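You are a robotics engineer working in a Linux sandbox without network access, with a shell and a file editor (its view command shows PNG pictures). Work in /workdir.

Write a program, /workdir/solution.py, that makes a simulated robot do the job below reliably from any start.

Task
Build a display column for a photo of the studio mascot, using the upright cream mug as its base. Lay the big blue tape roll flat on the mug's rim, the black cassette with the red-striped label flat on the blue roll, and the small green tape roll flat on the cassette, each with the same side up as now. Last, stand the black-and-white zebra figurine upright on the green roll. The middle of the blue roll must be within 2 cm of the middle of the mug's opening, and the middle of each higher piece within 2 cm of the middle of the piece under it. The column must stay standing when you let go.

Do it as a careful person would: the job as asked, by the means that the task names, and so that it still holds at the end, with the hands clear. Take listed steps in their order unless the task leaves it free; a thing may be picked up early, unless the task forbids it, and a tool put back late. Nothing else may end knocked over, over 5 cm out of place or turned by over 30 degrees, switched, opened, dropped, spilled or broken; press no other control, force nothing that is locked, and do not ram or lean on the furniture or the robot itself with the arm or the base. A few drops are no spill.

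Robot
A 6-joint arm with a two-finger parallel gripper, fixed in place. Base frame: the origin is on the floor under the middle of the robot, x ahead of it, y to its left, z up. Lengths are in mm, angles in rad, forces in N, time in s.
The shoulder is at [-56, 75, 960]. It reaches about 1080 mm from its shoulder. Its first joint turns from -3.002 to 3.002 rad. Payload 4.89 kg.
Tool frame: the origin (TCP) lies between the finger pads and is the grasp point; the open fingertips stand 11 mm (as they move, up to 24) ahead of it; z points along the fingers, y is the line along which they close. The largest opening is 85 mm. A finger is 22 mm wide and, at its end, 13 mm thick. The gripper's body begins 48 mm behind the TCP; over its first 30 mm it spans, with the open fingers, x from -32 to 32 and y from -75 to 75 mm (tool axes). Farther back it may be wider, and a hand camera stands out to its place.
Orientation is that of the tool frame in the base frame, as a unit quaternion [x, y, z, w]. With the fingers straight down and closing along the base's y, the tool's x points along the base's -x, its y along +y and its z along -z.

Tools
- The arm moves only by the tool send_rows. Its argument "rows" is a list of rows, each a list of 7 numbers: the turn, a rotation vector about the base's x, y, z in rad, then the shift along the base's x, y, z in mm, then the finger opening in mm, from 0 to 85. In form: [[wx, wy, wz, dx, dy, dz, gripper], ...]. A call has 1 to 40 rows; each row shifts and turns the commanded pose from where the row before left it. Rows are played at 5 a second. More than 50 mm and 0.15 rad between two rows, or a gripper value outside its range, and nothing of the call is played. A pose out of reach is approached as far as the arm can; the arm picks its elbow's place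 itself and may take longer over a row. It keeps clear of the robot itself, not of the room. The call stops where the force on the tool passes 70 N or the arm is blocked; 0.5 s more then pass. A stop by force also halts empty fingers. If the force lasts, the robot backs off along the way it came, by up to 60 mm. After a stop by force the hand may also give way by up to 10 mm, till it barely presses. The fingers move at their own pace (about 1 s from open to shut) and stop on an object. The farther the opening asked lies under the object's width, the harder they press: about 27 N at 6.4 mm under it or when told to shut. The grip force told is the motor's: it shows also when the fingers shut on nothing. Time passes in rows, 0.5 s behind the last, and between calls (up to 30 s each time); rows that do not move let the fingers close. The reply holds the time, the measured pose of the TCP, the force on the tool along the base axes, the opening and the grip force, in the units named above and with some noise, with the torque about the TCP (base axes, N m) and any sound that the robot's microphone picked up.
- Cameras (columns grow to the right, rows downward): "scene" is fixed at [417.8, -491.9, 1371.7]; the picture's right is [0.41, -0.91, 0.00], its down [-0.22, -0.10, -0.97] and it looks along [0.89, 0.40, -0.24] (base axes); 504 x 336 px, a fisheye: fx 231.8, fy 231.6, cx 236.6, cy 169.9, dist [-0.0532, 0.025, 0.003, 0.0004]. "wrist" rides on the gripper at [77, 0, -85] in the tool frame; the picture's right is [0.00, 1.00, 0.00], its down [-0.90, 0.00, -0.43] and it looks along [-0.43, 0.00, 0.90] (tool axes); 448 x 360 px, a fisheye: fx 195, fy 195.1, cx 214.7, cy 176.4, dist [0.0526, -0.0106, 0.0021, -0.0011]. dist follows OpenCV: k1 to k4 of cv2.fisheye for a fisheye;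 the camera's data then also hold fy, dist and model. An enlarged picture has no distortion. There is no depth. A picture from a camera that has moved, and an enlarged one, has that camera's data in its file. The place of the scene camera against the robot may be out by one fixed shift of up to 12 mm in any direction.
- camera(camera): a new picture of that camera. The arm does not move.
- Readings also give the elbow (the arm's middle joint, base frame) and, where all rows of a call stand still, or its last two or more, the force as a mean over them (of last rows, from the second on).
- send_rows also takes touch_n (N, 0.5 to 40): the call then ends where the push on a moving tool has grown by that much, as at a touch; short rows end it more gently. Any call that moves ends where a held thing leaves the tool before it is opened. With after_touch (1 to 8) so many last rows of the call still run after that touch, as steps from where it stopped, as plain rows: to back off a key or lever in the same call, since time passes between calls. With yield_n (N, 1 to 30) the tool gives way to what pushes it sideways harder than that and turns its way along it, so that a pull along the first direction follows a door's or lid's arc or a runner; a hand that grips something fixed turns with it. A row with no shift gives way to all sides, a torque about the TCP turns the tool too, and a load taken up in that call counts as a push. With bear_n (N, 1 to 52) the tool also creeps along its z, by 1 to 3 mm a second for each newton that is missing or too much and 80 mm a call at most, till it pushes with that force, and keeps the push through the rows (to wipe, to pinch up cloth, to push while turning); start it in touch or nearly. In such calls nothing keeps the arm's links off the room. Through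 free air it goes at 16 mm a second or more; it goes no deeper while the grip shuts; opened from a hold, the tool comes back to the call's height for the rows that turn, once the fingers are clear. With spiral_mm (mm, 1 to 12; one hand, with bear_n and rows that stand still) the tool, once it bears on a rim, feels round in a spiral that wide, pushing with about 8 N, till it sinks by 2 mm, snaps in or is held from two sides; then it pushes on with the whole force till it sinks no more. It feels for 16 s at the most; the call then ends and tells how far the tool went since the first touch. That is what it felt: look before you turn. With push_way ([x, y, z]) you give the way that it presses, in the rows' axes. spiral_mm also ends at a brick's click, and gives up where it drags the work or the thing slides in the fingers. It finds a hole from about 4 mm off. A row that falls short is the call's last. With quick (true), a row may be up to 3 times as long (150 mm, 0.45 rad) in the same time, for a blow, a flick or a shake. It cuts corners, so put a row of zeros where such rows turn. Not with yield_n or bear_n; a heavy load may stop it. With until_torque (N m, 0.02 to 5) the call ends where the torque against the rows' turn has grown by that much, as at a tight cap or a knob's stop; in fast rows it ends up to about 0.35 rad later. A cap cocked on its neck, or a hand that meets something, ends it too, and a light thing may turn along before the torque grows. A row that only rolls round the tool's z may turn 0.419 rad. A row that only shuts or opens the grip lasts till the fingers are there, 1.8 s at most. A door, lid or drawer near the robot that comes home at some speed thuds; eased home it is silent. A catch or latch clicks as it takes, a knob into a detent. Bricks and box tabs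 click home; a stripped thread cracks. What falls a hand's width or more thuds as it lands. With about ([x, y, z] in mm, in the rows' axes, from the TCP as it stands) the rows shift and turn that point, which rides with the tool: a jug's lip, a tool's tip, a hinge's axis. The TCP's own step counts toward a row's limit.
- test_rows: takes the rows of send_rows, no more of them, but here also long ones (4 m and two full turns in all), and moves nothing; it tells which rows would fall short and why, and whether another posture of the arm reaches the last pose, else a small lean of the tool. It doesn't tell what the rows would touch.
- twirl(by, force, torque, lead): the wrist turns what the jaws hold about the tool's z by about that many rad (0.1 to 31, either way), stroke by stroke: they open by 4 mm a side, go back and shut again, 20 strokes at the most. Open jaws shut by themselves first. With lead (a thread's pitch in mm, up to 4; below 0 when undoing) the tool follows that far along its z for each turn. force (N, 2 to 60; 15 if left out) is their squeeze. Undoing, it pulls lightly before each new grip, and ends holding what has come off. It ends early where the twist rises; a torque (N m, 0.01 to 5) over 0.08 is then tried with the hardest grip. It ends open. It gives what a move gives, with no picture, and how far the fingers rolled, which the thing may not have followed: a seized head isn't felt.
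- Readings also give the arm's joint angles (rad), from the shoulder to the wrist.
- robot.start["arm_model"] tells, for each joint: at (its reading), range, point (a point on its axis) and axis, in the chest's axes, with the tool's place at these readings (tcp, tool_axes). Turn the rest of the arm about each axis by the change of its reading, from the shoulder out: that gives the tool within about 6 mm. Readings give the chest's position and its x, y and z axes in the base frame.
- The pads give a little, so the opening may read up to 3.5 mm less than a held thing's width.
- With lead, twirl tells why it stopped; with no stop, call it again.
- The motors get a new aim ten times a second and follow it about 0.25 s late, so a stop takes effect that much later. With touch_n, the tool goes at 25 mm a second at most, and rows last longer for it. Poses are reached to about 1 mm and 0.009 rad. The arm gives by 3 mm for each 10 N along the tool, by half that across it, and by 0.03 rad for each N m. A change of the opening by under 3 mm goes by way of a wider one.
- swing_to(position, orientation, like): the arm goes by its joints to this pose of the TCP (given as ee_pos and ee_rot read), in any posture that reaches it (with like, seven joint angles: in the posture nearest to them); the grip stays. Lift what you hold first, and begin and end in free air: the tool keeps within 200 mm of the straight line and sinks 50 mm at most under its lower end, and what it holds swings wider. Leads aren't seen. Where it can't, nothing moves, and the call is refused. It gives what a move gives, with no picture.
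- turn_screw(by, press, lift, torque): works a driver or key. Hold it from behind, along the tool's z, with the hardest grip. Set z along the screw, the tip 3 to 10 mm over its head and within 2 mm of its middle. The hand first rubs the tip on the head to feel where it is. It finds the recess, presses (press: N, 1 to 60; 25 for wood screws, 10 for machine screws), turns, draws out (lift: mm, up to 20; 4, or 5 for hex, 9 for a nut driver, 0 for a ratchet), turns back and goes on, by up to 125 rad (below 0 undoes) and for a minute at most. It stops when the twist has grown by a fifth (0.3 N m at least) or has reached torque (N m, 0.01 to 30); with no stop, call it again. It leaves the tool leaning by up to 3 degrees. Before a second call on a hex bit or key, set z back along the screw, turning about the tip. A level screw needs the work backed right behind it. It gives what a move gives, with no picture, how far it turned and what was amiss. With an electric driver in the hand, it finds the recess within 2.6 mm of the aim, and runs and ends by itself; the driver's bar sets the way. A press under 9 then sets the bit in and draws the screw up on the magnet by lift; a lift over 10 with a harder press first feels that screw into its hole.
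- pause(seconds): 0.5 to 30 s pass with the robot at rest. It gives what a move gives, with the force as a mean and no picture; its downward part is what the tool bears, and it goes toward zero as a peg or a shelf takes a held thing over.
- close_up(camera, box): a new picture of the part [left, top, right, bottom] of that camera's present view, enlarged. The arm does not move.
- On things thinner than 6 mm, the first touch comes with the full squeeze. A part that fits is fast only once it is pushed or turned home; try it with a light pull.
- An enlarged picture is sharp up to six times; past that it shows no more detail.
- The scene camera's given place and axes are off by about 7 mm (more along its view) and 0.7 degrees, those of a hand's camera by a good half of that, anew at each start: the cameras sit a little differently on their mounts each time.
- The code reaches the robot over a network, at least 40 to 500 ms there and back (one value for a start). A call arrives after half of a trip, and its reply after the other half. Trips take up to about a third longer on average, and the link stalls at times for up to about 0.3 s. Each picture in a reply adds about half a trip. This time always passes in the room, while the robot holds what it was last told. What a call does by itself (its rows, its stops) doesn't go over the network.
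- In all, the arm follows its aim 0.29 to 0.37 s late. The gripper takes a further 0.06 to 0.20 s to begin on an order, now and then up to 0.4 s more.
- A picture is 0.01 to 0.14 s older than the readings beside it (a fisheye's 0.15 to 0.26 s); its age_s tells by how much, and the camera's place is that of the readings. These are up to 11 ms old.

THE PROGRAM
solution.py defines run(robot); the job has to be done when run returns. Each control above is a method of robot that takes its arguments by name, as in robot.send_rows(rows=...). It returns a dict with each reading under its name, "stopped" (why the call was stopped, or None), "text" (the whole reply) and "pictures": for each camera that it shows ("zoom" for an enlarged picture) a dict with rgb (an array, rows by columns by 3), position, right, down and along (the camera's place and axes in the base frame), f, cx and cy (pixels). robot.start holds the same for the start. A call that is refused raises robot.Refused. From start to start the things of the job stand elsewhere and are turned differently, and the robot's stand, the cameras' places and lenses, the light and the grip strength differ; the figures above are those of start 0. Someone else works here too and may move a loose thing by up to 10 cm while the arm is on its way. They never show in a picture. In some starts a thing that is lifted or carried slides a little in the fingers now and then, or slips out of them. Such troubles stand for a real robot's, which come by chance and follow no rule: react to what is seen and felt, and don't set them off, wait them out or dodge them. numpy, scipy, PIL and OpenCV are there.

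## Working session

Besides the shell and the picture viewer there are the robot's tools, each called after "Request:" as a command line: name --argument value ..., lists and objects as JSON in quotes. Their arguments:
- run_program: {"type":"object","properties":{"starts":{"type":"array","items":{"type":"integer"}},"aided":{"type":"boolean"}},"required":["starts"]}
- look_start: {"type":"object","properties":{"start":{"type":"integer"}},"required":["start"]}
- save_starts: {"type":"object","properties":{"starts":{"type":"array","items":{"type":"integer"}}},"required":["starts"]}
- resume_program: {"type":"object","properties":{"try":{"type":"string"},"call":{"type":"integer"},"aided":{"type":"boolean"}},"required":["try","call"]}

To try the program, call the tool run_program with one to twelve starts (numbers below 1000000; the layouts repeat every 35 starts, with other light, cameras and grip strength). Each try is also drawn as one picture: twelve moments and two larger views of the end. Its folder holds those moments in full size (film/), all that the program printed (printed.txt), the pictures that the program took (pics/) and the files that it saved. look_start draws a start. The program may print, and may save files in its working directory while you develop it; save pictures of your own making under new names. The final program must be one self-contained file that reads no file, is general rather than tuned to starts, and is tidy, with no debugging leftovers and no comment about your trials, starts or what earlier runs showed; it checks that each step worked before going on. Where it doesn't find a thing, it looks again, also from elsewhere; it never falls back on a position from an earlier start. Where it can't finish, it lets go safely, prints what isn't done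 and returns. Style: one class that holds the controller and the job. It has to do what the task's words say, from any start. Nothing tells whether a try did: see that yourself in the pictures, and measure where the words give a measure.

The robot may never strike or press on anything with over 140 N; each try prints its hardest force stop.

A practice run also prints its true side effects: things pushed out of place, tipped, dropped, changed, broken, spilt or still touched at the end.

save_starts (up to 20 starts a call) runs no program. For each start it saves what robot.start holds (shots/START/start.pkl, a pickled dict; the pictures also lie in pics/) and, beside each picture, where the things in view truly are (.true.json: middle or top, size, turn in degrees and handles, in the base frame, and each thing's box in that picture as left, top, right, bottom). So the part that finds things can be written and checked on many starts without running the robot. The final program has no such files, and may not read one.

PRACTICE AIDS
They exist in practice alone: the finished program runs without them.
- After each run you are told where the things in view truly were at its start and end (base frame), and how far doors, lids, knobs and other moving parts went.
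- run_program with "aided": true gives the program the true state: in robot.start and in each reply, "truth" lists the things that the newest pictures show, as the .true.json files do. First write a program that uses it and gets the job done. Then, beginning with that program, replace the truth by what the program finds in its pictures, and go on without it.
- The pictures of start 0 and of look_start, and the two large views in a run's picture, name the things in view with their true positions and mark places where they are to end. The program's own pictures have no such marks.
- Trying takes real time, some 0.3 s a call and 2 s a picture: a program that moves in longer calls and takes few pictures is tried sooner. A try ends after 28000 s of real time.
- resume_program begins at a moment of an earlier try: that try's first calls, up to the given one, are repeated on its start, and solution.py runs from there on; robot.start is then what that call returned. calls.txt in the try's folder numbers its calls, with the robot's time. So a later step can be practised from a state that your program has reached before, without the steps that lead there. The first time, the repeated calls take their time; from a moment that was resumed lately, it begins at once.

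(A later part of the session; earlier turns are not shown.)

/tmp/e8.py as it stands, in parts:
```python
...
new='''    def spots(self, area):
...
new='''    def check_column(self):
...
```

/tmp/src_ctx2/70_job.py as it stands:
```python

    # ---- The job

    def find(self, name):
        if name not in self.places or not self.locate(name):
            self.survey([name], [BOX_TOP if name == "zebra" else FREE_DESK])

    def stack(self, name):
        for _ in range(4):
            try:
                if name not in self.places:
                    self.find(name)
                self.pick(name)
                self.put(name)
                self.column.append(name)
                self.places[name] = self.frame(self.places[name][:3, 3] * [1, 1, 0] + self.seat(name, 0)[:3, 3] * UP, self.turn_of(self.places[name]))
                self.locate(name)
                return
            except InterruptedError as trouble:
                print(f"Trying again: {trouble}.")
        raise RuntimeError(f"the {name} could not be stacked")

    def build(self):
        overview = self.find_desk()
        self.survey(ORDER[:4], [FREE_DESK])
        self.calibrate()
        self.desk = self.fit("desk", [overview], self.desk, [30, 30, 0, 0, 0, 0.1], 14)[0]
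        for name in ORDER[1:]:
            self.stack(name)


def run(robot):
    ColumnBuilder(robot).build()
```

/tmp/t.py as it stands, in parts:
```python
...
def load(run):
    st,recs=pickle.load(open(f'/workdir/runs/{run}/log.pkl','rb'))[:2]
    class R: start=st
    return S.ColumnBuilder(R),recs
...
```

```bash
cd /workdir/src && cat 55_looking.py 60_handling.py
```

```text
    # ---- Looking

    def glare(self, target, eyes):
        """How strongly the lamp shines back from a level face at the target into each eye, from 0 to 1."""
        mirrored = (target - self.apply(self.desk, LAMP)) * [1, 1, -1]
        rays = eyes - target
        angle = np.arccos(rays @ mirrored / np.linalg.norm(rays, axis=-1) / np.linalg.norm(mirrored))
        return np.clip(1.5 - angle / 0.35, 0, 1)

    def view(self, name, points, distances, earlier, slants=(0, 0.2, 0.4)):
        """Takes the camera to where it sees the points well, and otherwise than from the earlier tool poses.
        A slant is the angle between the fingers and the line of sight. What the hand holds stays level."""
        target, tall = points.mean(0), name == "zebra" or np.ptp(points[:, 2]) > 50
        if self.held:
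            headings, slants, distances = self.grid(np.arange(24) * np.pi / 12, [-0.1], np.add(distances, 40)).T
            poses = self.frame(0 * UP, headings) @ np.linalg.inv(self.held[1])
        else:
            tilts = (0, 0.3, 0.6, 0.95) if tall else (0, 0.3, 0.6)
            headings, tilts, slants, distances = self.grid(np.arange(18) * np.pi / 9, tilts, slants, distances).T
            poses = self.hand_pose(0 * UP, headings, tilts)
        rays = np.cos(slants)[:, None] * poses[:, :3, 2] - np.sin(slants)[:, None] * poses[:, :3, 0]
        eyes = target - distances[:, None] * rays
        poses[:, :3, 3] = eyes - poses[:, :3, :3] @ self.mount[:3, 3]
        from_plumb = np.arccos(np.clip(-rays[:, 2], -1, 1))
        costs = np.abs(from_plumb - (0.9 if tall else 0.1)) + 1.5 * self.glare(target, eyes) + distances / 400
        for pose in earlier:
            costs += 1.5 * np.maximum(poses[:, :3, 1] @ pose[:3, 1], 0) ** 2
        numbers, costs = self.rank(poses[:, None], costs, least=14)
        some = points[::len(points) // 12 + 1]
        costs = costs[:60] + [3 * self.hidden(eye, some, (name, "desk"), False).mean() for eye in eyes[numbers[:60]]]
        arrived = self.go_to_any(poses[numbers[costs.argsort()]]) is not None
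        earlier.append(self.tool())
        return arrived

    def around(self, pose, reach, step, turns):
        """A pose shifted over a level square grid and turned about the vertical."""
        steps = np.arange(-(reach // step), reach // step + 1) * step
        x, y, turn = self.grid(steps, steps, turns).T
        return self.frame(pose[:3, 3] + np.stack([x, y, 0 * x], -1), turn) @ self.shifted(pose, -pose[:3, 3])

    def turns(self, name, reach=np.pi):
        """The turns at which to look for a thing, up to reach either way."""
        step = TURN_STEP.get(name, 9)
        return np.arange(-(reach // step), reach // step + 1) * step

    def is_good(self, name, fit):
        """Whether a fit is believed. Fewer marks will do for a piece that leans or shows its plain side."""
        pose, share, count = fit
        least_share, least_count = GOOD_FIT[name]
        plain = name == "cassette" and pose[2, 2] < 0.5
        return share > least_share - 0.12 * self.is_askew(pose) and count > least_count / (1 + plain)

    def sight(self, name, picture, poses, span, freedom, tries=3):
        """Searches for a thing at the poses, and returns a good fit if there is one. The cassette is taken
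        to show its plain side only if it has fallen and its label is not seen."""
        sides = [np.eye(4), *UPTURNED[name]] if name == "cassette" and name in self.fallen else [np.eye(4)]
        line_of_sight = (poses.mean(0) - self.eye(picture))[:3, 3]
        for side in sorted(sides, key=lambda side: line_of_sight @ (poses[0] @ side)[:3, 2] > 0):
            fit = self.search(name, picture, poses @ side, span, freedom, tries)
            if self.is_good(name, fit):
                return fit
        return None

    def observe(self, name, reach=14, freedom=ON_TABLE):
        """Measures a thing from where the hand is, if it lies within reach of where it is thought to be.
        Returns the picture in which it was found."""
        pose = self.places[name]
        picture = self.look_closely(self.apply(pose, self.outline(name, reach)))
        fit = self.sight(name, picture, self.around(pose, reach, 2, self.turns(name, 0.3)), 2, freedom)
        if fit is None:
            return None
        ray = (pose - self.eye(picture))[:3, 3]
        ray /= np.linalg.norm(ray)
        deeper = (fit[0] - pose)[:3, 3] @ ray
        doubtful = abs(ray[2]) < 0.45 and abs(deeper * ray[2]) < 3.8  # a view from the side tells the distance badly
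        self.places[name] = self.shifted(fit[0], -deeper * ray * [1, 1, 0]) if doubtful else fit[0]
        return picture

    def spots(self, area):
        """A close grid of points on an area of the furniture, but for where other furniture stands."""
        xs, ys, height = area
        spots = self.apply(self.desk, self.grid(np.arange(*xs, 4), np.arange(*ys, 4), [height]))
        return spots[self.gap((spots + 25 * UP)[:, None], 0, self.obstacles(ORDER), 20) > 15]

    def scan(self, names, spots):
        """Looks for things at all the spots from where the hand is, a patch at a time.
        Returns the names and the good fits, best first."""
        found, local = [], self.apply(np.linalg.inv(self.desk), spots)
        patches = np.unique((local - local.min(0) + 1) // 240, axis=0, return_inverse=True)[1].ravel()
        for patch in range(patches.max() + 1):
            some = local[patches == patch]
            corners = self.apply(self.desk, self.grid(*zip(some.min(0) - [45, 45, 0], some.max(0) + [45, 45, 90])))
            picture = self.look_closely(corners)
            for name in names:
                poses = self.desk @ self.frame(some[:, None], self.turns(name)).reshape(-1, 4, 4)
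                found.append((name, self.sight(name, picture, poses, 3, ON_TABLE, tries=2)))
        return sorted([item for item in found if item[1]], key=lambda item: -self.merit(item[1]))

    def look_about(self, name):
        """Looks, from where the hand is, for a thing that rests a little way from where it was. Returns its pose."""
        areas = [self.spots(area) for area in (FREE_DESK, BOX_TOP, SHELF_TOP)]
        if name != "mug":
            areas.append(self.around(self.seat(name, 0), 40, 4, [0])[:, :3, 3])
        areas = [spots[np.linalg.norm((spots - self.places[name][:3, 3])[:, :2], axis=1) < 119] for spots in areas]
        fits = [fit for spots in areas if len(spots) for _, fit in self.scan([name], spots)]
        return max(fits, key=self.merit)[0] if fits else None

    def survey(self, names, areas):
        """Yields the names and fits of the things seen to rest on the areas, from one side after another."""
        earlier = []
        for area in areas * 3:
            spots = self.spots(area)
            if self.view(names[0], spots[::97], (380, 460, 650), earlier, (0.2, 0.35)):
                yield from self.scan(names, spots)

    def covered(self, spots):
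        """For each spot on the desk: 1 if something paler than the wood is seen on it, -1 if not, 0 if it is hidden."""
        picture = self.look()
        unglared = picture["clear"] * (picture["rgb"].max(2) < 240)
        image = np.dstack([np.log(picture["colour"]) @ np.float32(PALE), unglared])
        pale, clear = self.sample(image, self.project(picture, spots[:, None] + 5 * UP))[:, 0].T
        seen = (clear > 0.99) & ~self.hidden(self.eye(picture)[:3, 3], spots + 5 * UP, ["desk"])
        return seen * np.sign(pale - np.median(pale[seen] if seen.any() else 0) - 0.55)

    def examine(self, name, spot):
        """Looks from three sides for a piece that lies in any way about a spot. Returns the best fit."""
        pictures, earlier = [], []
        for _ in range(3):
            self.view(name, spot + self.grid((-30, 0, 30), (-30, 0, 30), [15]), (220, 270, 340), earlier)
            pictures.append(self.look_closely(spot + self.grid((-75, 75), (-75, 75), (0, 50))))
        return self.sight_askew(name, pictures, spot)

    def rummage(self, name):
        """Goes to whatever else lies on the desk, and yields the fits of a piece that has fallen there askew."""
        spots, earlier, votes = self.spots(FREE_DESK), [], []
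        for _ in range(4):
            self.view(name, spots[::97], (380, 460), earlier, (0.2, 0.35))
            votes.append(self.covered(spots))
        spots = spots[(np.min(votes, 0) == 0) & (np.max(votes, 0) == 1) | (np.sum(votes, 0) > 1)]
        for _ in range(3):
            distances = np.linalg.norm(spots[:, None] - spots[::7], axis=-1)
            if np.sum(distances < 50, 0).max(initial=0) < 20:
                return
            distances = distances[:, np.sum(distances < 50, 0).argmax()]
            yield self.examine(name, spots[distances < 50].mean(0))
            spots = spots[distances > 80]

    def locate(self, name, views=3):
        """Goes where a thing is well seen and measures it; looks farther afield if it has been moved."""
        earlier = []
        for _ in range(views):
            top = self.apply(self.places[name], self.outline(name, levels=(1,)))
            self.view(name, top, (170, 210, 260, 340), earlier)
            if self.observe(name):
                return True
            pose = self.look_about(name)
            if pose is not None:
                self.places[name] = pose
                return self.locate(name, views - 1)
        return False

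    def guesses(self, name):
        """Yields places where a thing may be, the likeliest first. Each is made when the one before was wrong."""
        place = self.places.get(name)
        if place is not None:
            yield place
            if name != "mug" and np.linalg.norm((place - self.seat(name, 0))[:2, 3]) < 200:
                fit = self.examine(name, self.seat(name, 0)[:3, 3])
                if self.is_good(name, fit):
                    yield fit[0]
        areas = [BOX_TOP, BOX_TOP, SHELF_TOP, FREE_DESK] if name == "zebra" else [FREE_DESK]
        yield from (fit[0] for _, fit in self.survey([name], areas))
        if name != "mug":
            yield from (fit[0] for fit in self.rummage(name) if self.is_good(name, fit))

    def read_side(self, name):
        """Looks at a roll from above, several times over, to tell which side up it lies."""
        votes, earlier = 0, []
        while abs(votes) < 0.4 and len(earlier) < 5 and not self.is_askew(self.places[name]):
            self.view(name, self.apply(self.places[name], self.outline(name)), (170, 210), earlier)
            picture = self.observe(name)
            votes += self.tape_end(name, picture) if picture else 0
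        if votes * self.places[name][2, 2] < -0.25:
            self.places[name] = self.places[name] @ UPTURNED[name][0]

    def find(self, name):
        """Measures a thing where it was last seen, or else searches for it."""
        for self.places[name] in self.guesses(name):
            if self.locate(name):
                if name in ROLLS and name in self.fallen:
                    self.read_side(name)
                return
            del self.places[name]
        raise RuntimeError(f"the {name} was not found")

    def find_things(self):
        """Notes where the things on the desk are, so that the hand keeps clear of them."""
        missing = ORDER[:4]
        for name, (pose, share, _) in self.survey(missing, [FREE_DESK]):
            others = [self.places[other] for other in ORDER[:4] if other not in missing]
            taken = any(np.linalg.norm((pose - other)[:3, 3]) < 45 for other in others)
            if name in missing and (share > 0.8 or not taken):
                self.places[name] = pose
                missing.remove(name)
            if not missing:
                return
        if ORDER[0] in missing or ORDER[1] in missing:
            raise RuntimeError(f"the {missing[0]} was not found")

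    def find_desk(self):
        """Draws the hand back and looks round for the blue roll, then for the desk under it."""
        picture = self.prepare(self.robot.start["pictures"]["wrist"])
        towards = self.tool()[:3, 3] - self.base
        for aside in (0, 0, 0.5, -0.5, 1, -1, 1.6, -1.6, 0):
            roll, share, count = self.sight_roll(picture)
            if share > 0.45 and count > 25:
                towards, aside = roll[:3, 3] - self.base, aside / 4
            heading = np.clip(np.arctan2(towards[1], towards[0]) + aside, -1.8, 1.8)
            goal = self.inverse(self.lookout(heading))[0]
            self.send(self.forward(self.joint_line(self.joints(), goal, 36))[0], settle=3)
            picture = self.look()
            roll, share, count = self.sight_roll(picture)
            if share > 0.45 and count > 25:
                desk, share, count = self.sight_desk(picture, roll[:3, 3])
                if share > 0.6 and count > 34:
                    self.desk = desk
                    return picture
        raise RuntimeError("the desk with the blue roll was not found")

    def calibrate(self):
        """Finds the camera's true seat from views of the blue roll, near and far and from several sides."""
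        name, pictures, earlier = "blue roll", [], []
        views = [((330, 380), (0, 0.1)), ((150, 180), (0.4, 0.5)), ((300, 350), (0.4, 0.5)), ((170, 210), (0, 0.1))]
        for distances, slants in views * 3:
            before = self.places[name]
            self.view(name, self.apply(before, self.outline(name, levels=(1,))), distances, earlier[-3:], slants)
            earlier.append(self.tool())
            picture = self.observe(name, 26, LOOSE)
            if picture:
                pictures.append(picture)
                self.places[name] = self.frame([*self.places[name][:2, 3], DESK_TOP])
            else:
                self.find_things()
            if len(pictures) >= 4:
                self.mount_error = np.zeros(6)
                self.places[name] = self.fit(name, pictures[-4:], self.places[name], ON_TABLE, 14, calibrate=True)[0]
                pose, share, _ = self.fit(name, pictures[-4:], self.places[name], ON_TABLE, calibrate=True)
                if share > 0.8:
                    self.places[name] = pose
                    return
                self.mount_error = np.zeros(6)
        raise RuntimeError("the hand camera's seat could not be measured")

    # ---- Picking up and putting down

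    def grasps(self, name):
        """Groups of ways to hold a piece: the width between the pads, tool poses in the piece's frame, their costs.
        The zebra is best held by a flat hand with a finger under its chin, which stops it if it slides."""
        def pinch(width, point, heading, tilt, depth):
            poses = self.hand_pose(point, heading, tilt)
            return self.shifted(poses, (depth - self.tip_length(width))[:, None] * poses[:, :3, 2])

        if name == "zebra":
            heading, tilt, depth = self.grid((0, np.pi), np.arange(0, 0.7, 0.15), [11]).T
            yield 34, pinch(34, [0, 0, 50], heading, tilt, depth), 4.5 + tilt + heading / 3
< truncated lines 267-378 >
...ools.product(self.clearings(name)[:32:4], ((10, 1), (4, -1), (4, 1))):
            numbers = enterable(least, posture)
            steps = [self.shifted(hooks[numbers], step) for step in (shift / 3, shift * 2 / 3, shift, shift + 15 * UP)]
            ways = np.concatenate([entries[numbers], np.stack(steps, 1)], 1)
            best = self.rank(ways, costs[numbers], 0, (name, "desk"), least, posture)[0]
            if len(best):
                return ways[best], posture
        return entries[:0], 1

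    def pull_out(self, name):
        """Draws a piece out of a place where it cannot be gripped well. Returns whether there was a way to."""
        before = self.places[name]
        ways, posture = self.plan_pull(name)
        self.set_grip(0)
        number = self.go_to_any(ways[:, 0], posture)
        if number is None:
            return False
        if not self.observe(name) or self.apart(name, before, self.places[name]) > 8:
            raise InterruptedError(f"the {name} was not where it had been seen")
        entry, *inward, hook, _, _, end, _ = self.shifted(ways[number], (self.places[name] - before)[:3, 3])
        if any(self.slide(pose, step=4, touch_n=4) for pose in inward):
            self.send([*self.line(self.tool(), inward[0], 4), *self.line(inward[0], entry, 4)])
            raise InterruptedError(f"the hand met something on its way to the {name}")
        if name == "cassette":
            self.slide(self.shifted(hook, -4 * UP), step=0.6, touch_n=2.5)
            self.slide(self.shifted(self.tool(), (end - hook)[:3, 3]), step=4, bear_n=4, push_way=[0, 0, -1])
        else:
            self.slide(hook, step=1.5, touch_n=2.5)
            self.slide(self.shifted(self.tool(), (end - hook)[:3, 3]), step=4, touch_n=8)
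        self.places[name] = self.landing(name, self.shifted(self.places[name], (self.tool() - hook)[:3, 3] * [1, 1, 0]))
        self.slide(self.shifted(self.tool(), 12 * UP), step=4, touch_n=8)
        return True

    def approach(self, name):
        """Brings the open fingers up to a piece. Returns the grasp and the width for which they stand ready."""
        for attempt in range(5):
            self.mind_mug()
            before, plans = self.places[name], self.plan_grasp(name)
            awkward = not plans or attempt == 0 and (self.is_askew(before) or name != "cassette" and plans[0][0] > 4)
            low = name != "zebra" and abs(before[2, 2]) > 0.6 and self.span(name, before)[0] < DESK_TOP + 8
            if awkward and low and self.pull_out(name):
                self.find(name)
                continue
            number = self.go_to_any([self.backed(before @ plan[1], 65)[0] for plan in plans[:8]])
            if number is None:
                distance = np.linalg.norm(before[:3, 3] - self.base)
                if distance > REACH:
                    raise RuntimeError(f"the {name} is out of the arm's reach, {distance:.0f} mm from the shoulder")
                raise InterruptedError(f"there is no room to get at the {name}")
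            _, grasp, width, opening = plans[number]
            self.set_grip(opening)
            if not self.observe(name):
                self.find(name)
            elif self.apart(name, before, self.places[name]) < 7:
                return grasp, width
        raise InterruptedError(f"the {name} could not be measured from close by")

    def pick(self, name):
        """Grips a piece and lifts it clear."""
        grasp, width = self.approach(name)
        self.mind_mug()
        before, entry = self.places[name], self.tool()
        near, ready = self.withdrawn(before @ grasp, 46, 4)
        stopped = self.slide(near, step=8) or self.slide(ready, step=4, touch_n=5)
        between = not stopped and self.observe(name) and self.apart(name, before, self.places[name]) < 7
        if not between or not self.take(name, grasp, width):
            self.send([*self.line(self.tool(), near, 6), *self.line(near, entry, 6)])
            raise InterruptedError(f"the {name} was not between the fingers")

    def take(self, name, grasp, width):
        """Shuts the fingers on a piece that is between them and lifts it. Returns whether they have met it."""
        opening = self.grip
        self.slide(self.places[name] @ grasp, step=3, exact=True)
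        self.set_grip(width + 7)
        self.set_grip(0)
        self.width = self.reading["opening"]
        if abs(self.width - width) > 7:
            self.set_grip(opening)
            return False
        self.held = name, np.linalg.inv(self.tool()) @ self.places.pop(name)
        self.lift_clear()
        self.check_hold()
        return True

    def holds_upturned(self):
        """Whether the hand has come at the held piece from its underside."""
        return self.held[0] != "zebra" and self.held[1][2, 2] > 0

    def check_hold(self):
        """Measures how the piece sits in the fingers now. Returns whether it is known."""
        name, offset = self.held
        if name == "cassette" and self.holds_upturned():
            return True  # its plain side mirrors the desk, and shows no edges to measure
        pose = self.tool() @ offset
        picture = self.look_closely(self.apply(pose, self.outline(name, 12)))
        fit = self.fit(name, [picture], pose, IN_HAND, 3)
        for doubtful, spread in ((0.76 if name == "zebra" else 0.88, SMALL_SLIDE), (0.72, LARGE_SLIDE)):
            if fit[1] < doubtful:
                slides = self.nudge(self.random.normal(0, spread, (int(4000 * spread[0]), 6)))
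                slides = slides[slides[:, :3, 3] @ self.tool()[2, :3] < 0.6 * spread[0]]
                other = self.search(name, picture, self.tool() @ slides @ offset, 2, IN_HAND, tries=6)
                if self.merit(other) > 1.17 * self.merit(fit):
                    fit = self.fit(name, [picture], other[0], IN_HAND, 3)
        pose, share, count = fit
        if share < 0.62 or count < 18:
            return False
        self.held = name, np.linalg.inv(self.tool()) @ pose
        return True

    def rank_puts(self, name, tools, width, height):
        """Ranks tool poses at which to set a piece down at a height: come from above, let go, draw back."""
        leaving = self.withdrawn(self.sunk(name, tools, height), 5, 30, 60)
        ways = np.concatenate([self.above(name, tools)[:, None], tools[:, None], leaving], 1)
        return self.rank(ways, np.zeros(len(ways)), min(width + 14, 85), (name, *self.beneath(height)))

    def plan_put(self, seats):
        """The numbers of the seats on which the held piece can be set down, best first."""
        name, offset = self.held
        return self.rank_puts(name, seats @ np.linalg.inv(offset), self.width, self.span(name, seats[0])[0])[0]

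    def carry_beside(self, seats):
        """Carries the held piece low over the desk to near the best of the seats, but well inside the desk's edges,
        so that it would not fall far if it slipped."""
        name, offset = self.held
        poses = self.above(name, seats[self.plan_put(seats)]) @ np.linalg.inv(offset)
        rise = (poses[0] - self.tool())[2, 3] if len(poses) else 0
        if rise < 30:
            return
        far, heading = self.grid(np.arange(100, 320, 20), np.arange(24) * np.pi / 12).T
        high = self.frame(far[:, None] * self.frame(0 * UP, heading)[:, :3, 0]) @ poses[0]
        ways = np.stack([self.shifted(high, -rise * UP), self.shifted(high, 12 * UP)], 1)
        x, y, _ = self.apply(np.linalg.inv(self.desk), (high @ offset)[:, :3, 3]).T
        outside = np.max([130 - x, y + 130, FREE_DESK[1][0] + 50 - y, 0 * x], 0)
        costs = outside / 30 + far / 120 + np.linalg.norm((ways[:, 0] - self.tool())[:, :3, 3], axis=1) / 200
        self.go_to_any(ways[self.rank(ways, costs, least=20)[0], 0])

    def hover(self, seats):
        """Takes the held piece to just above the best of the seats. Returns that seat, if there is room at any."""
        seats = seats[self.plan_put(seats)]
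        poses = self.above(self.held[0], seats) @ np.linalg.inv(self.held[1])
        rise = (poses[:1] - self.tool())[:, 2, 3] + 12
        raised = self.frame(np.outer(rise[rise > 30], UP)) @ self.tool()
        self.go_to_any(raised[self.rank(raised[:, None], 0 * rise, least=20)[0]])
        number = self.go_to_any(poses)
        return None if number is None else seats[number]

    def lower(self, seat, leeway):
        """Sets the held piece on a seat by touch and opens the fingers. If it does not rest there within leeway mm,
        lifts it again. Returns whether it has let go."""
        name = self.held[0]
        if not len(self.plan_put(seat[None])):
            return False
        pose = seat @ np.linalg.inv(self.held[1])
        self.slide(self.above(name, pose), step=8)
        touched = (self.slide(self.shifted(pose, 4 * UP), step=4, exact=True, touch_n=3)
                   or self.slide(self.shifted(self.tool(), -(7.5 + leeway) * UP), step=0.6, touch_n=2.5, settle=0))
        self.check_hold()
        rest = self.tool() @ self.held[1]
        miss, lean = (rest - seat)[:3, 3], rest[:2, :3] @ seat[2, :3]
        misses = np.hypot(*miss[:2]), 0.7 * abs(miss[2]), 44 * np.hypot(*lean)
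        if not touched or max(misses) > leeway:
            self.slide(self.shifted(self.tool(), HOVER[name] * UP), step=5)
            return False
        self.held, self.places[name] = None, seat
        self.set_grip(min(self.reading["opening"] + 5, 85))
        self.slide(self.sunk(name, self.tool(), self.span(name, seat)[0]), step=3)
        self.set_grip(min(self.width + 14, 85))
        return True

    def draw_back(self):
        self.send(self.line(self.tool(), self.withdrawn(self.tool(), 60)[0], 6))

    def seat(self, name, turn):
        """Where a piece belongs on the column, at a turn. Close to the shelf, the column steps away from it a little.
        The zebra's head is ahead of its foot."""
        under = ORDER[ORDER.index(name) - 1]
        top = self.places[under][:3, 3] + HEIGHT[under] * UP
        if name in ("cassette", "green roll"):
            top -= np.clip(self.apply(np.linalg.inv(self.desk), top)[0] - 245, 0, 5) * self.desk[:3, 0]
        return self.frame(top, turn) @ self.frame([-5 * (name == "zebra"), 0, 0])

    def put(self):
        """Sets the held piece on top of the column."""
        name, turns = self.held[0], np.arange(36) * np.pi / 18
        self.carry_beside(self.seat(name, turns))
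        just_measured = False
        for _ in range(4):
            seat = self.hover(self.seat(name, turns)) if self.check_hold() else None
            if seat is None:
                break
            stayed = self.column_stayed() or just_measured
            if not self.check_hold() or not len(self.plan_put(seat[None])):
                continue
            if stayed and self.lower(seat, 0.65 * TOLERANCE[name]):
                return self.draw_back()
            if not self.check_column():
                raise InterruptedError("the column has lost a piece")
            just_measured = not just_measured
        self.set_aside()
        raise InterruptedError(f"held like that, the {name} could not be set on the {self.column[-1]}")

    def free_seats(self, name, room, area=DESK_FRONT):
        """Level poses on an area, with so much room around the piece, at up to thirty spots near the hand."""
        (front, back), ys, height = area
        radius, others = self.radius(name), self.obstacles(self.beneath(height))
        spots = self.apply(self.desk, self.grid(np.arange(front + radius, back, 20), np.arange(*ys, 20), [height]))
        spots = spots[self.gap((spots + 20 * UP)[:, None], 0, others, 200) > radius + room]
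        far = np.linalg.norm(spots - self.tool()[:3, 3], axis=1) + self.random.uniform(0, 200, len(spots))
        return self.frame(spots[far.argsort()[:30], None], np.arange(12) * np.pi / 6).reshape(-1, 4, 4)

    def set_aside(self):
        """Sets the held piece on a free part of the desk, or the zebra back on its box: flat if it can,
        and else just as it hangs."""
        name = self.held[0]
        chances = [(DESK_FRONT, room, 10) for room in (55, 35, 15)] + [(BOX_MIDDLE, 5, 10)] * (name == "zebra")
        for area, room, leeway in chances + [(DESK_FRONT, 15, 45), (DESK_FRONT, 5, 45)]:
            hanging = self.tool() @ self.held[1]
            if leeway > 10:
                lie = self.shifted(hanging, -hanging[:3, 3] * [1, 1, 0] - self.span(name, hanging)[0] * UP)
            else:
                lie = UPTURNED[name][0] if self.is_upturned(name, hanging) else np.eye(4)
            seats = self.free_seats(name, room, area) @ lie
            seat = self.hover(seats) if len(seats) else None
            if seat is not None:
                self.check_hold()
                if self.lower(seat, leeway):
                    return self.draw_back()
        raise RuntimeError(f"the {name} could not be set down on the desk")

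    def turn_over(self):
        """Stands an upturned piece on its edge and takes it again from its top side. The fingers swing over it,
        but from the blue roll, whose wall they pinch, they draw back and come anew."""
        name, offset = self.held
        if name in ROLLS:
            offset = offset @ self.frame(0 * UP, np.arctan2(-offset[1, 0], offset[1, 1]))
            self.held = name, offset
        below = np.linalg.inv(offset)
        over = np.diag([1, 1, -1, 1]) @ self.shifted(below, -HEIGHT[name] * UP) @ np.diag([-1, 1, 1, 1])
        swing = np.array([below, *self.line(below, over, 110)])
        end, half = np.sign(below[0, 2]), self.outline(name)[:, 0].max()
        possible = abs(below[0, 2]) > 0.25 and (name == "blue roll" or half + end * below[0, 3] < 38)
        for room in (60, 30, 5) if possible else ():
            seats = self.free_seats(name, room) @ self.nudge(np.array([0, 0, half, 0, end * np.pi / 2, 0]))
            seats = seats[self.plan_put(seats)] if len(seats) else seats
            ways = seats[:, None] @ swing
            ways = np.concatenate([self.above(name, ways[:, :1]), ways, self.backed(ways[:, -1], 65)], 1)
            rolling_off = np.abs(seats[:, :3, 1] @ self.desk[:3, 0]) * (name in ROLLS)
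            numbers = self.rank(ways, rolling_off, min(self.width + 14, 85), (name, "desk"), 8)[0]
            number = self.go_to_any(ways[numbers, 0])
            if number is None or not self.check_hold() or not self.lower(seats[numbers[number]], 6):
                continue
            if name == "blue roll":
                self.draw_back()
                return self.pick(name)
            self.send(self.line(self.tool(), self.places[name] @ over, 12))
            if self.observe(name) and self.take(name, over, self.width):
                return None
            self.draw_back()
            raise InterruptedError(f"the {name} did not stay on its edge")
        self.set_aside()
        raise InterruptedError(f"held like that, the {name} could not be turned over")
```

```bash
cd /workdir/src && cat 70_job.py
```

```text
    # ---- The job

    def off_seat(self, name):
        """How far a piece is from where and how it belongs on the column."""
        place = self.places[name]
        return self.apart(name, place, self.seat(name, self.turn_of(place)))

    def is_on_column(self, name):
        return np.linalg.norm((self.places[name] - self.seat(name, 0))[:3, 3]) < 70

    def column_stayed(self):
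        """Whether the column is seen, from where the hand is, to stand where it was last measured."""
        for name in reversed(self.column):
            before = self.places[name]
            picture = self.look_closely(self.apply(before, self.outline(name, 14)))
            place, share, count = self.fit(name, [picture], before, ON_TABLE)
            if share > 0.6 and count > 9:
                ray = (before - self.eye(picture))[:3, 3]
                return np.linalg.norm(np.cross((place - before)[:3, 3], ray)) < 5 * np.linalg.norm(ray)
        return False

    def mind_mug(self):
        """Breaks off if the bare mug is seen, from where the hand is, to stand somewhere else than before."""
        if len(self.column) == 1 and not self.is_on_column(ORDER[1]):
            seen = self.look_about("mug")
            if seen is not None and self.apart("mug", self.places["mug"], seen) > 22:
                self.lift_clear()
                raise InterruptedError("the mug has been moved")

    def check_column(self):
        """Goes and measures the column, from its top down to the first piece that has not moved, and strikes off
        the pieces that are out of place. Returns whether all that was stacked is still there."""
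        stacked = self.column[1:]
        for name in reversed(stacked):
            before = self.places[name]
            if not self.locate(name):
                del self.places[name]
                self.fallen.add(name)
            elif self.apart(name, before, self.places[name]) < 3:
                break
            elif name == stacked[0]:
                self.places["mug"] = self.shifted(self.places["mug"], (self.places[name] - before)[:3, 3] * [1, 1, 0])
        self.column[1:] = itertools.takewhile(lambda name: name in self.places and self.off_seat(name) < 14, stacked)
        if len(self.column) == 1:
            self.find("mug")
        return self.column[1:] == stacked

    def take_stock(self):
        """Measures the piece that is due, which may have fallen anywhere, and the column unless that lies on it."""
        if not self.held and self.column != ORDER:
            name = ORDER[len(self.column)]
            self.find(name)
            if self.is_on_column(name):
                return
        self.check_column()

    def stack(self, name):
        """Gets the next piece onto the column, from wherever it is."""
        if self.held and self.held[0] != name:
            self.set_aside()
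        if not self.held:
            self.find(name)
            if self.off_seat(name) > TOLERANCE[name]:
                self.pick(name)
        if self.held:
            if self.holds_upturned():
                self.turn_over()
            self.put()
            self.find(name)
        if self.off_seat(name) > TOLERANCE[name]:
            raise InterruptedError(f"the {name} is {self.off_seat(name):.0f} mm off its seat")
        self.column.append(name)
        self.fallen.discard(name)

    def build(self):
        """Finds the desk, the things on it and the camera's seat, then builds the column."""
        overview = self.find_desk()
        self.find_things()
        self.calibrate()
        self.desk = self.fit("desk", [overview], self.desk, [30, 30, 0, 0, 0, 0.1], 14)[0]
        self.stack_all()

    def stack_all(self):
        """Stacks piece after piece. After any trouble it looks at the column and goes on from what it sees."""
        for _ in range(14):
            try:
                self.take_stock()
                for name in ORDER[len(self.column):]:
                    self.stack(name)
                if self.check_column():
                    return
            except InterruptedError as trouble:
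                print(f"Trying again: {trouble}.")
        raise RuntimeError("too many things went wrong")

    def let_go(self):
        """Puts down what the hand may still hold."""
        if self.held:
            self.set_aside()

    def stand_clear(self):
        """Draws the empty hand back from the desk."""
        if self.desk is not None and not self.held:
            heading = self.turn_of(self.desk)
            self.go_to_any([self.lookout(heading + aside) for aside in (0, 0.4, -0.4)])

    def work(self):
        """Does as much of the job as it can, gets the hand clear and says what is not done."""
        for step in (self.build, self.let_go, self.stand_clear):
            try:
                step()
            except Exception as trouble:
                print(f"Stopped: {trouble}.")
        if self.held:
            print(f"The {self.held[0]} is still in the fingers, since there is no safe place for it.")
        missing = ORDER[len(self.column):]
        print(f"Not done: {', '.join(missing)} not on the column." if missing else "The column stands.")


def run(robot):
    ColumnBuilder(robot).work()
```

```bash
cd /workdir/src && sed -n 1,125p 60_handling.py
```

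```text
    # ---- Picking up and putting down

    def grasps(self, name):
        """Groups of ways to hold a piece: the width between the pads, tool poses in the piece's frame, their costs.
        The zebra is best held by a flat hand with a finger under its chin, which stops it if it slides."""
        def pinch(width, point, heading, tilt, depth):
            poses = self.hand_pose(point, heading, tilt)
            return self.shifted(poses, (depth - self.tip_length(width))[:, None] * poses[:, :3, 2])

        if name == "zebra":
            heading, tilt, depth = self.grid((0, np.pi), np.arange(0, 0.7, 0.15), [11]).T
            yield 34, pinch(34, [0, 0, 50], heading, tilt, depth), 4.5 + tilt + heading / 3
            heading, tilt, depth = self.grid(np.radians(np.arange(-125, 126, 5)), (1.13, 1.25), (12, 9, 6, 4)).T
            neck = np.outer(1.5 + depth * np.cos(tilt) + 11 * np.sin(tilt), UP)
            under_nose = np.maximum(np.abs(heading) - 1.2, 0) * (1 + 2 * np.cos(tilt))
            yield 44, pinch(44, neck, heading, tilt, depth), np.abs(np.abs(heading) - 1.2) + under_nose + 20 / depth
            return
        all_round = np.arange(36) * np.pi / 18
        width, lowest, choices = {
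            "blue roll": (19, 4, (all_round, (0, 0.12, 0.55, 0.68), [0], (-47.3, 47.3))),
            "cassette": (64, 1.8, ((0, np.pi), np.arange(-0.3, 0.91, 0.1), (-24, -12, 0, 12, 24), [0])),
            "green roll": (62, 1.8, (all_round, np.arange(0, 0.91, 0.1), [0], [0])),
        }[name]
        heading, tilt, ahead, aside = self.grid(*choices).T
        tips = np.stack([ahead + 10 * np.sin(tilt), aside, lowest + 11 * np.abs(np.sin(tilt))], -1)
        tips = self.apply(self.frame(0 * UP, heading), tips[:, None])[:, 0]
        poses = pinch(width, tips, heading, tilt, 0 * tilt)
        if self.is_upturned(name, self.places[name]):
            yield width, UPTURNED[name][0] @ poses, np.abs(tilt - 0.7) + 2.5 * ((tilt < 0.59) | (ahead > ahead.min()))
        else:
            yield width, poses, (4 if name == "blue roll" else 1.2) * np.abs(tilt) + np.abs(ahead) / 15

    def backed(self, poses, *lengths):
        """For each tool pose, those that lie the lengths back along the fingers."""
        return poses[..., None, :, :] @ self.frame(-np.outer(lengths, UP))

    def withdrawn(self, poses, *lengths):
        """Like backed, but a flat hand draws back almost level, so that it does not lift what overhangs the fingers."""
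        back = -poses[..., None, :3, 2].copy()
        back[..., 2] *= np.where(back[..., 2] < 0.55, 0.25, 1)
        return self.shifted(self.backed(poses, *np.zeros(len(lengths))), np.reshape(lengths, (-1, 1)) * back)

    def sunk(self, name, poses, height):
        """Where tool poses go as the fingers open over a surface at a height. At the zebra a flat hand sinks nearly
        to it, so that the fingers pass under the nose even if the zebra has slid in them."""
        lowest = self.apply(poses, np.concatenate(self.hand_parts(58)[:2]))[..., 2].min(-1)
        sink = (name == "zebra") * (poses[..., 2, 2] > -0.55) * (lowest - height - 3).clip(0, 15)
        return self.shifted(poses, -sink[..., None] * UP)

    def above(self, name, poses):
        """Where a piece waits before it is lowered: higher up, and a little farther from the shelf."""
        return self.shifted(poses, self.desk[:3, :3] @ [-12, 0, HOVER[name]])

    def beneath(self, height):
        """The furniture and the things that reach no higher than a height."""
        tops = {name: box[-1] for name, box in FURNITURE.items()}
        tops.update({name: self.span(name, pose)[1] for name, pose in self.places.items()})
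        return [name for name, top in tops.items() if top < height + 3]

    def plan_grasp(self, name):
        """The grasps that are open as things stand, best first: cost, grasp, width and the opening to come with."""
        place, plans = self.places[name], []
        under = [] if self.is_askew(place) else self.beneath(self.span(name, place)[0])
        for (width, grasps, costs), spare in itertools.product(self.grasps(name), (24, 12)):
            ways = np.concatenate([self.backed(place @ grasps, 65), self.withdrawn(place @ grasps, 46, 23, 0)], 1)
            ways = np.concatenate([ways, self.shifted(ways[:, ::3], 12 * UP)], 1)
            costs = costs + self.glare(place[:3, 3], (ways[:, 0] @ self.mount)[:, :3, 3]) + 30 / spare
            opening = min(width + spare, 85)
            numbers, costs = self.rank(ways, costs, opening, (name, *under))
            plans += [(cost, grasps[number], width, opening) for number, cost in zip(numbers, costs)]
        plans.sort(key=lambda plan: plan[0])
        if plans and not self.is_upturned(name, place):
            plans = sorted(self.with_putting(name, plans[:200]), key=lambda plan: plan[0])
        return plans

    def with_putting(self, name, plans):
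        """Adds to the plans' costs how tight it will be to set the piece on the column with their grasps."""
        seats = self.seat(name, np.arange(12) * np.pi / 6)
        tools = (seats @ np.array([plan[1] for plan in plans])[:, None]).reshape(-1, 4, 4)
        numbers, costs = self.rank_puts(name, tools, plans[0][2], seats[0, 2, 3])
        tightness = np.full(len(plans), 6.0)
        np.minimum.at(tightness, numbers // len(seats), costs - costs.min(initial=6))
        return [(cost + more, *rest) for (cost, *rest), more in zip(plans, tightness)]

    def clearings(self, name):
        """Shifts that take a piece along the desk to where there is room to grip it, best first."""
        rim = self.apply(self.places[name], self.outline(name, levels=(0,)))
        middle, others = rim.mean(0), self.obstacles((name, "desk"))
        spots = self.apply(self.desk, self.grid(np.arange(70, 280, 20), np.arange(-600, -60, 20), [middle[2]]))
        paths = np.concatenate([rim + share * (spots - middle)[:, None] for share in np.linspace(0, 1, 20)], 1)
        free = self.gap(paths, 0, others, 9) > self.gap(rim[None], 0, others, 5)[0] - 1
        room = self.gap(spots[:, None] + np.outer((0, 80, 160), UP), 0, others, self.radius(name) + 60)
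        costs = 0.12 * np.linalg.norm(spots - middle, axis=1) - room
        return (spots - middle)[free][costs[free].argsort()]

    def hooks(self, name):
        """Tool poses at which the shut fingertips hook into a roll or bear on the cassette's face, and their costs."""
        place, parts = self.places[name], self.hand_parts(0)
        if name == "cassette":
            spots, depth, tilts = self.grid((-32, 0, 32), (-12, 12), [4.4]), 0, np.arange(0, 61, 5)
        else:
            spots, depth, tilts = np.array([[0, 0, HEIGHT[name] / 2]]), 5, np.arange(4, 69, 4)
        spots = self.apply(place, spots) + (HEIGHT[name] / 2 / max(abs(place[2, 2]), 0.5) - depth) * UP
        heading, tilt, spin = self.grid(np.arange(24) * np.pi / 12, np.radians(tilts), np.arange(16) * np.pi / 8).T
        hooks = self.hand_pose(0 * UP, heading, tilt) @ self.frame(0 * UP, spin)
        tips = self.apply(hooks, [[0, 0, self.tip_length(0) - 4]])[:, 0]
        tips[:, 2] = self.apply(hooks, np.concatenate(parts[:4]))[..., 2].min(1)
        hooks = self.shifted(hooks, self.random.choice(spots, len(hooks)) - tips)
        beside = self.gap(self.apply(hooks, np.concatenate(parts[4:10])[::3]), 0, self.prisms(SOLIDS[name], place), 5)
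        costs = 0.5 * tilt + 0.2 * (5 - beside) + self.random.uniform(0, 0.2, len(hooks))
        return hooks[beside > -1], costs[beside > -1]

    def plan_pull(self, name):
        """Ways to draw a piece out, best first, and the wrist's posture for them."""
        hooks, costs = self.hooks(name)
        back = -hooks[:, :3, 2]
        back[back[:, 2] < 0.9] *= [1.2, 1.2, 0.15]
        entries = np.stack([self.shifted(hooks, far * back + 8 * UP) for far in (60, 30, 3)] + [hooks], 1)

        @functools.cache
        def enterable(least, posture):
            return self.rank(entries, costs, 0, (name, "desk"), least, posture)[0][:400]

        for shift, (least, posture) in itertools.product(self.clearings(name)[:32:4], ((10, 1), (4, -1), (4, 1))):
```

```bash
cd /workdir && ls runs | tail -8; ls runs/*044* | head -20; ls runs/*044*/*352* | head -20
```

```text
044_start357
044_start358
044_start359
044_start360
044_start361
044_start362
045_start352
046_start352
runs/044_start351:
calls.txt
film
film.png
pics
printed.txt
solution.py

runs/044_start352:
calls.txt
film
film.png
pics
printed.txt
solution.py

runs/044_start353:
calls.txt
film
film.pngls: cannot access 'runs/*044*/*352*': No such file or directory
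```

```bash
cd /workdir/runs/044_start352 && cat printed.txt; sed -n 70,125p calls.txt | cut -c1-220; ls pics | head -100 | tr '\n' ' '
```

```text
Trying again: the cassette slipped out of the fingers.
Trying again: the cassette slipped out of the fingers.
Trying again: the cassette slipped out of the fingers.
Stopped: the zebra is out of the arm's reach, 1173 mm from the shoulder.
Not done: zebra not on the column.
70 163.1 s send_rows
71 164.9 s send_rows
72 166.8 s send_rows
73 170.1 s send_rows
74 172.5 s send_rows
75 172.7 s close_up
76 177.8 s send_rows
77 178.1 s close_up
78 182.9 s send_rows
79 183.2 s close_up
80 193.0 s send_rows
81 195.5 s send_rows
82 195.8 s close_up
83 198.1 s send_rows
84 201.6 s send_rows
85 201.9 s close_up
86 204.0 s send_rows
87 205.5 s send_rows
88 206.9 s send_rows
89 208.8 s send_rows
90 210.7 s send_rows
91 213.3 s send_rows
92 215.7 s send_rows
93 215.9 s close_up
94 220.9 s send_rows
95 221.2 s close_up
96 226.0 s send_rows
97 226.3 s close_up
98 236.5 s send_rows
99 239.1 s send_rows
100 239.4 s close_up
101 241.8 s send_rows
102 245.2 s send_rows
103 245.5 s close_up
104 247.8 s send_rows
105 249.3 s send_rows
106 250.8 s send_rows
107 252.7 s send_rows
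108 254.6 s send_rows
109 257.6 s send_rows
110 257.9 s close_up
111 261.5 s send_rows
112 261.8 s close_up
113 264.4 s send_rows
114 267.4 s send_rows
115 270.7 s send_rows
116 272.6 s send_rows
117 272.9 s close_up
118 275.5 s send_rows
119 275.8 s close_up
120 285.4 s send_rows
121 288.0 s send_rows
122 288.3 s close_up
123 290.6 s send_rows
124 294.1 s send_rows
125 294.4 s close_up
000_scene.json 000_scene.png 000_wrist.json 000_wrist.png 002_wrist.json 002_wrist.png 005_zoom.json 005_zoom.png 006_zoom.json 006_zoom.png 007_zoom.json 007_zoom.png 009_zoom.json 009_zoom.png 010_zoom.json 010_zoom.png 011_zoom.json 011_zoom.png 014_zoom.json 014_zoom.png 017_zoom.json 017_zoom.png 020_zoom.json 020_zoom.png 023_zoom.json 023_zoom.png 026_zoom.json 026_zoom.png 028_zoom.json 028_zoom.png 031_zoom.json 031_zoom.png 032_zoom.json 032_zoom.png 036_zoom.json 036_zoom.png 037_zoom.json 037_zoom.png 041_zoom.json 041_zoom.png 051_zoom.json 051_zoom.png 054_zoom.json 054_zoom.png 058_zoom.json 058_zoom.png 059_zoom.json 059_zoom.png 062_zoom.json 062_zoom.png 063_zoom.json 063_zoom.png 065_zoom.json 065_zoom.png 066_zoom.json 066_zoom.png 071_zoom.json 071_zoom.png 079_zoom.json 079_zoom.png 081_zoom.json 081_zoom.png 085_zoom.json 085_zoom.png 089_zoom.json 089_zoom.png 096_zoom.json 096_zoom.png 098_zoom.json 098_zoom.png 101_zoom.json 101_zoom.png 105_zoom.json 105_zoom.png 108_zoom.json 108_zoom.png 118_zoom.json 118_zoom.png 120_zoom.json 120_zoom.png 122_zoom.json 122_zoom.png 126_zoom.json 126_zoom.png 129_zoom.json 129_zoom.png 137_zoom.json 137_zoom.png 139_zoom.json 139_zoom.png 145_zoom.json 145_zoom.png 147_zoom.json 147_zoom.png 151_zoom.json 151_zoom.png 154_zoom.json 154_zoom.png 163_zoom.json 163_zoom.png 
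```

```bash
cd /workdir/runs/044_start352 && python3 - <<'E'
from PIL import Image
import json
ns=['079','081','085','089','096','098','101','105','108']
ims=[Image.open(f'pics/{n}_zoom.png').convert('RGB').resize((400,400)) for n in ns]
W=Image.new('RGB',(400*5,800))
for i,im in enumerate(ims): W.paste(im,(400*(i%5),400*(i//5)))
W.save('/tmp/m352.png')
for n in ns:
    j=json.load(open(f'pics/{n}_zoom.json')); print(n,{k:j[k] for k in j if k in('position','right','along','f')})
E
```

```text
079 {'position': [529.6, -374.7, 1087.5], 'right': [-0.3376, 0.9413, 0.002], 'along': [0.4038, 0.1467, -0.903], 'f': 406.5}
081 {'position': [497.0, -0.8, 980.9], 'right': [-0.6413, 0.7673, -0.0062], 'along': [0.3325, 0.2706, -0.9034], 'f': 334.9}
085 {'position': [498.2, -75.4, 968.3], 'right': [-1.0, -0.0014, 0.0044], 'along': [-0.0046, 0.429, -0.9033], 'f': 571.1}
089 {'position': [498.1, -76.4, 909.9], 'right': [-1.0, 0.007, -0.0024], 'along': [0.0052, 0.4287, -0.9034], 'f': 411.2}
096 {'position': [491.1, -29.8, 975.7], 'right': [-0.9847, 0.174, 0.0008], 'along': [0.0745, 0.4261, -0.9016], 'f': 432.7}
098 {'position': [537.2, -388.2, 1087.0], 'right': [-0.6475, 0.7621, 0.0032], 'along': [0.3226, 0.2779, -0.9049], 'f': 407.6}
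101 {'position': [479.2, -27.7, 978.4], 'right': [-0.8658, 0.5003, -0.0027], 'along': [0.2184, 0.3729, -0.9018], 'f': 400.9}
105 {'position': [498.1, -76.1, 968.6], 'right': [-1.0, 0.0003, -0.0015], 'along': [0.0015, 0.4279, -0.9039], 'f': 572.5}
108 {'position': [500.6, -76.9, 910.0], 'right': [-1.0, -0.0, 0.001], 'along': [-0.001, 0.428, -0.9037], 'f': 414.9}
```

View /tmp/m352.png

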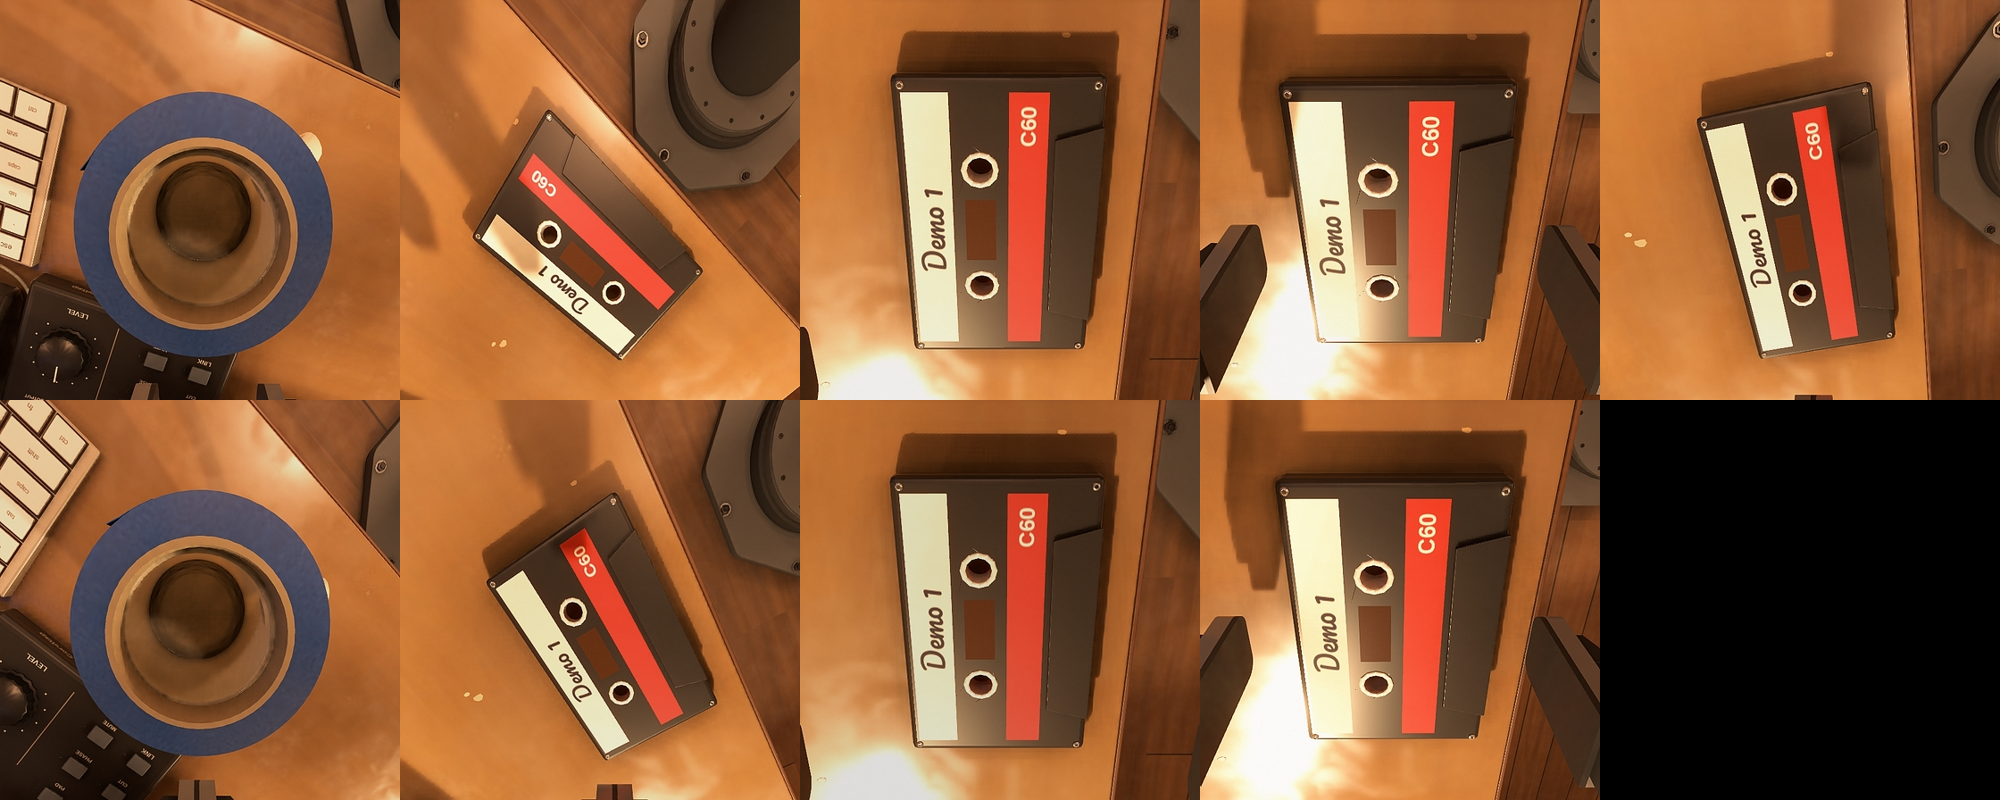

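```bash
cd /workdir/runs; for d in 045_start352 046_start352; do echo == $d; cat $d/solution.py; cat $d/printed.txt | cut -c1-900; tail -5 $d/calls.txt; done
```

```text
== 045_start352
import numpy as np
from scipy.spatial.transform import Rotation as R
def show(tag,x):
    T=x.get('truth') or []
    if isinstance(T,dict): T=T.get('things',[])
    print(tag,x['ee_pos'],R.from_quat(x['ee_rot']).as_matrix()[:,2].round(3),x['opening'],x['gripper_force'],x['wrist_force'],[(t['centre'],t['foot_top_z'],t['tilt'],t['yaw']) for t in T if t['name']=='cassette'])
def run(robot):
    show('start',robot.start); show('cam',robot.camera(camera='wrist'))
    for k in range(4):
        robot.send_rows(rows=[[0,0,0,0,0,3,0],[0,0,0,0,0,0,0]]); show(k,robot.camera(camera='wrist'))
start [499.2, 2.4, 820.5] [ 0.001 -0.004 -1.   ] 70.9 0.1 [0.1, 0.0, -0.3] [([501.0, 0.0, 804.0], [800.0, 809.0], 0, -98.0)]
Traceback (most recent call last):
  File "solution.py", line 8, in run
    show('start',robot.start); show('cam',robot.camera(camera='wrist'))
                               ~~~~^^^^^^^^^^^^^^^^^^^^^^^^^^^^^^^^^^^^
  File "solution.py", line 6, in show
    print(tag,x['ee_pos'],R.from_quat(x['ee_rot']).as_matrix()[:,2].round(3),x['opening'],x['gripper_force'],x['wrist_force'],[(t['centre'],t['foot_top_z'],t['tilt'],t['yaw']) for t in T if t['name']=='cassette'])
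              ~^^^^^^^^^^
KeyError: 'ee_pos'
86 199.7 s send_rows
87 201.0 s send_rows
88 202.5 s send_rows
89 204.4 s send_rows
90 204.7 s camera
== 046_start352
import numpy as np
from scipy.spatial.transform import Rotation as R
def show(tag,x,robot):
    T=robot.camera(camera='wrist').get('truth') or []
    if isinstance(T,dict): T=T.get('things',[])
    print(tag,x['ee_pos'],x['opening'],x['gripper_force'],x['wrist_force'],[(t['centre'],t['foot_top_z'],t['tilt'],t['yaw']) for t in T if t['name']=='cassette'],x.get('stopped'))
def run(robot):
    show('start',robot.start,robot); print(R.from_quat(robot.start['ee_rot']).as_matrix().round(3).tolist())
    robot.close_up(camera='wrist',box=[120,110,310,300])
    for k in range(4):
        show(k,robot.send_rows(rows=[[0,0,0,0,0,3,0],[0,0,0,0,0,0,0]]),robot)
start [499.3, 2.4, 820.7] 66.5 31.8 [-0.3, 0.2, 2.4] [([499.0, 0.0, 804.0], [800.0, 809.0], 0, -97.0)] None
[[-0.011, -1.0, 0.001], [-1.0, 0.011, -0.004], [0.004, -0.001, -1.0]]
0 [499.4, 2.0, 823.7] 66.5 31.4 [-0.8, 0.6, -0.5] [([499.0, 0.0, 807.0], [803.0, 812.0], 0, -97.0)] None
1 [499.5, 2.2, 826.6] 66.5 32.0 [-1.3, 0.3, -0.4] [([499.0, 0.0, 810.0], [806.0, 815.0], 0, -97.0)] None
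2 [499.7, 3.1, 829.7] 66.5 31.7 [-0.3, 0.3, -0.9] [([499.0, 1.0, 813.0], [809.0, 818.0], 0, -97.0)] None
3 [500.5, 2.9, 833.6] 66.5 31.1 [0.3, 0.2, -1.4] [([500.0, 1.0, 817.0], [813.0, 822.0], 0, -97.0)] None
96 210.3 s camera
97 211.7 s send_rows
98 211.9 s camera
99 213.3 s send_rows
100 213.6 s camera
```

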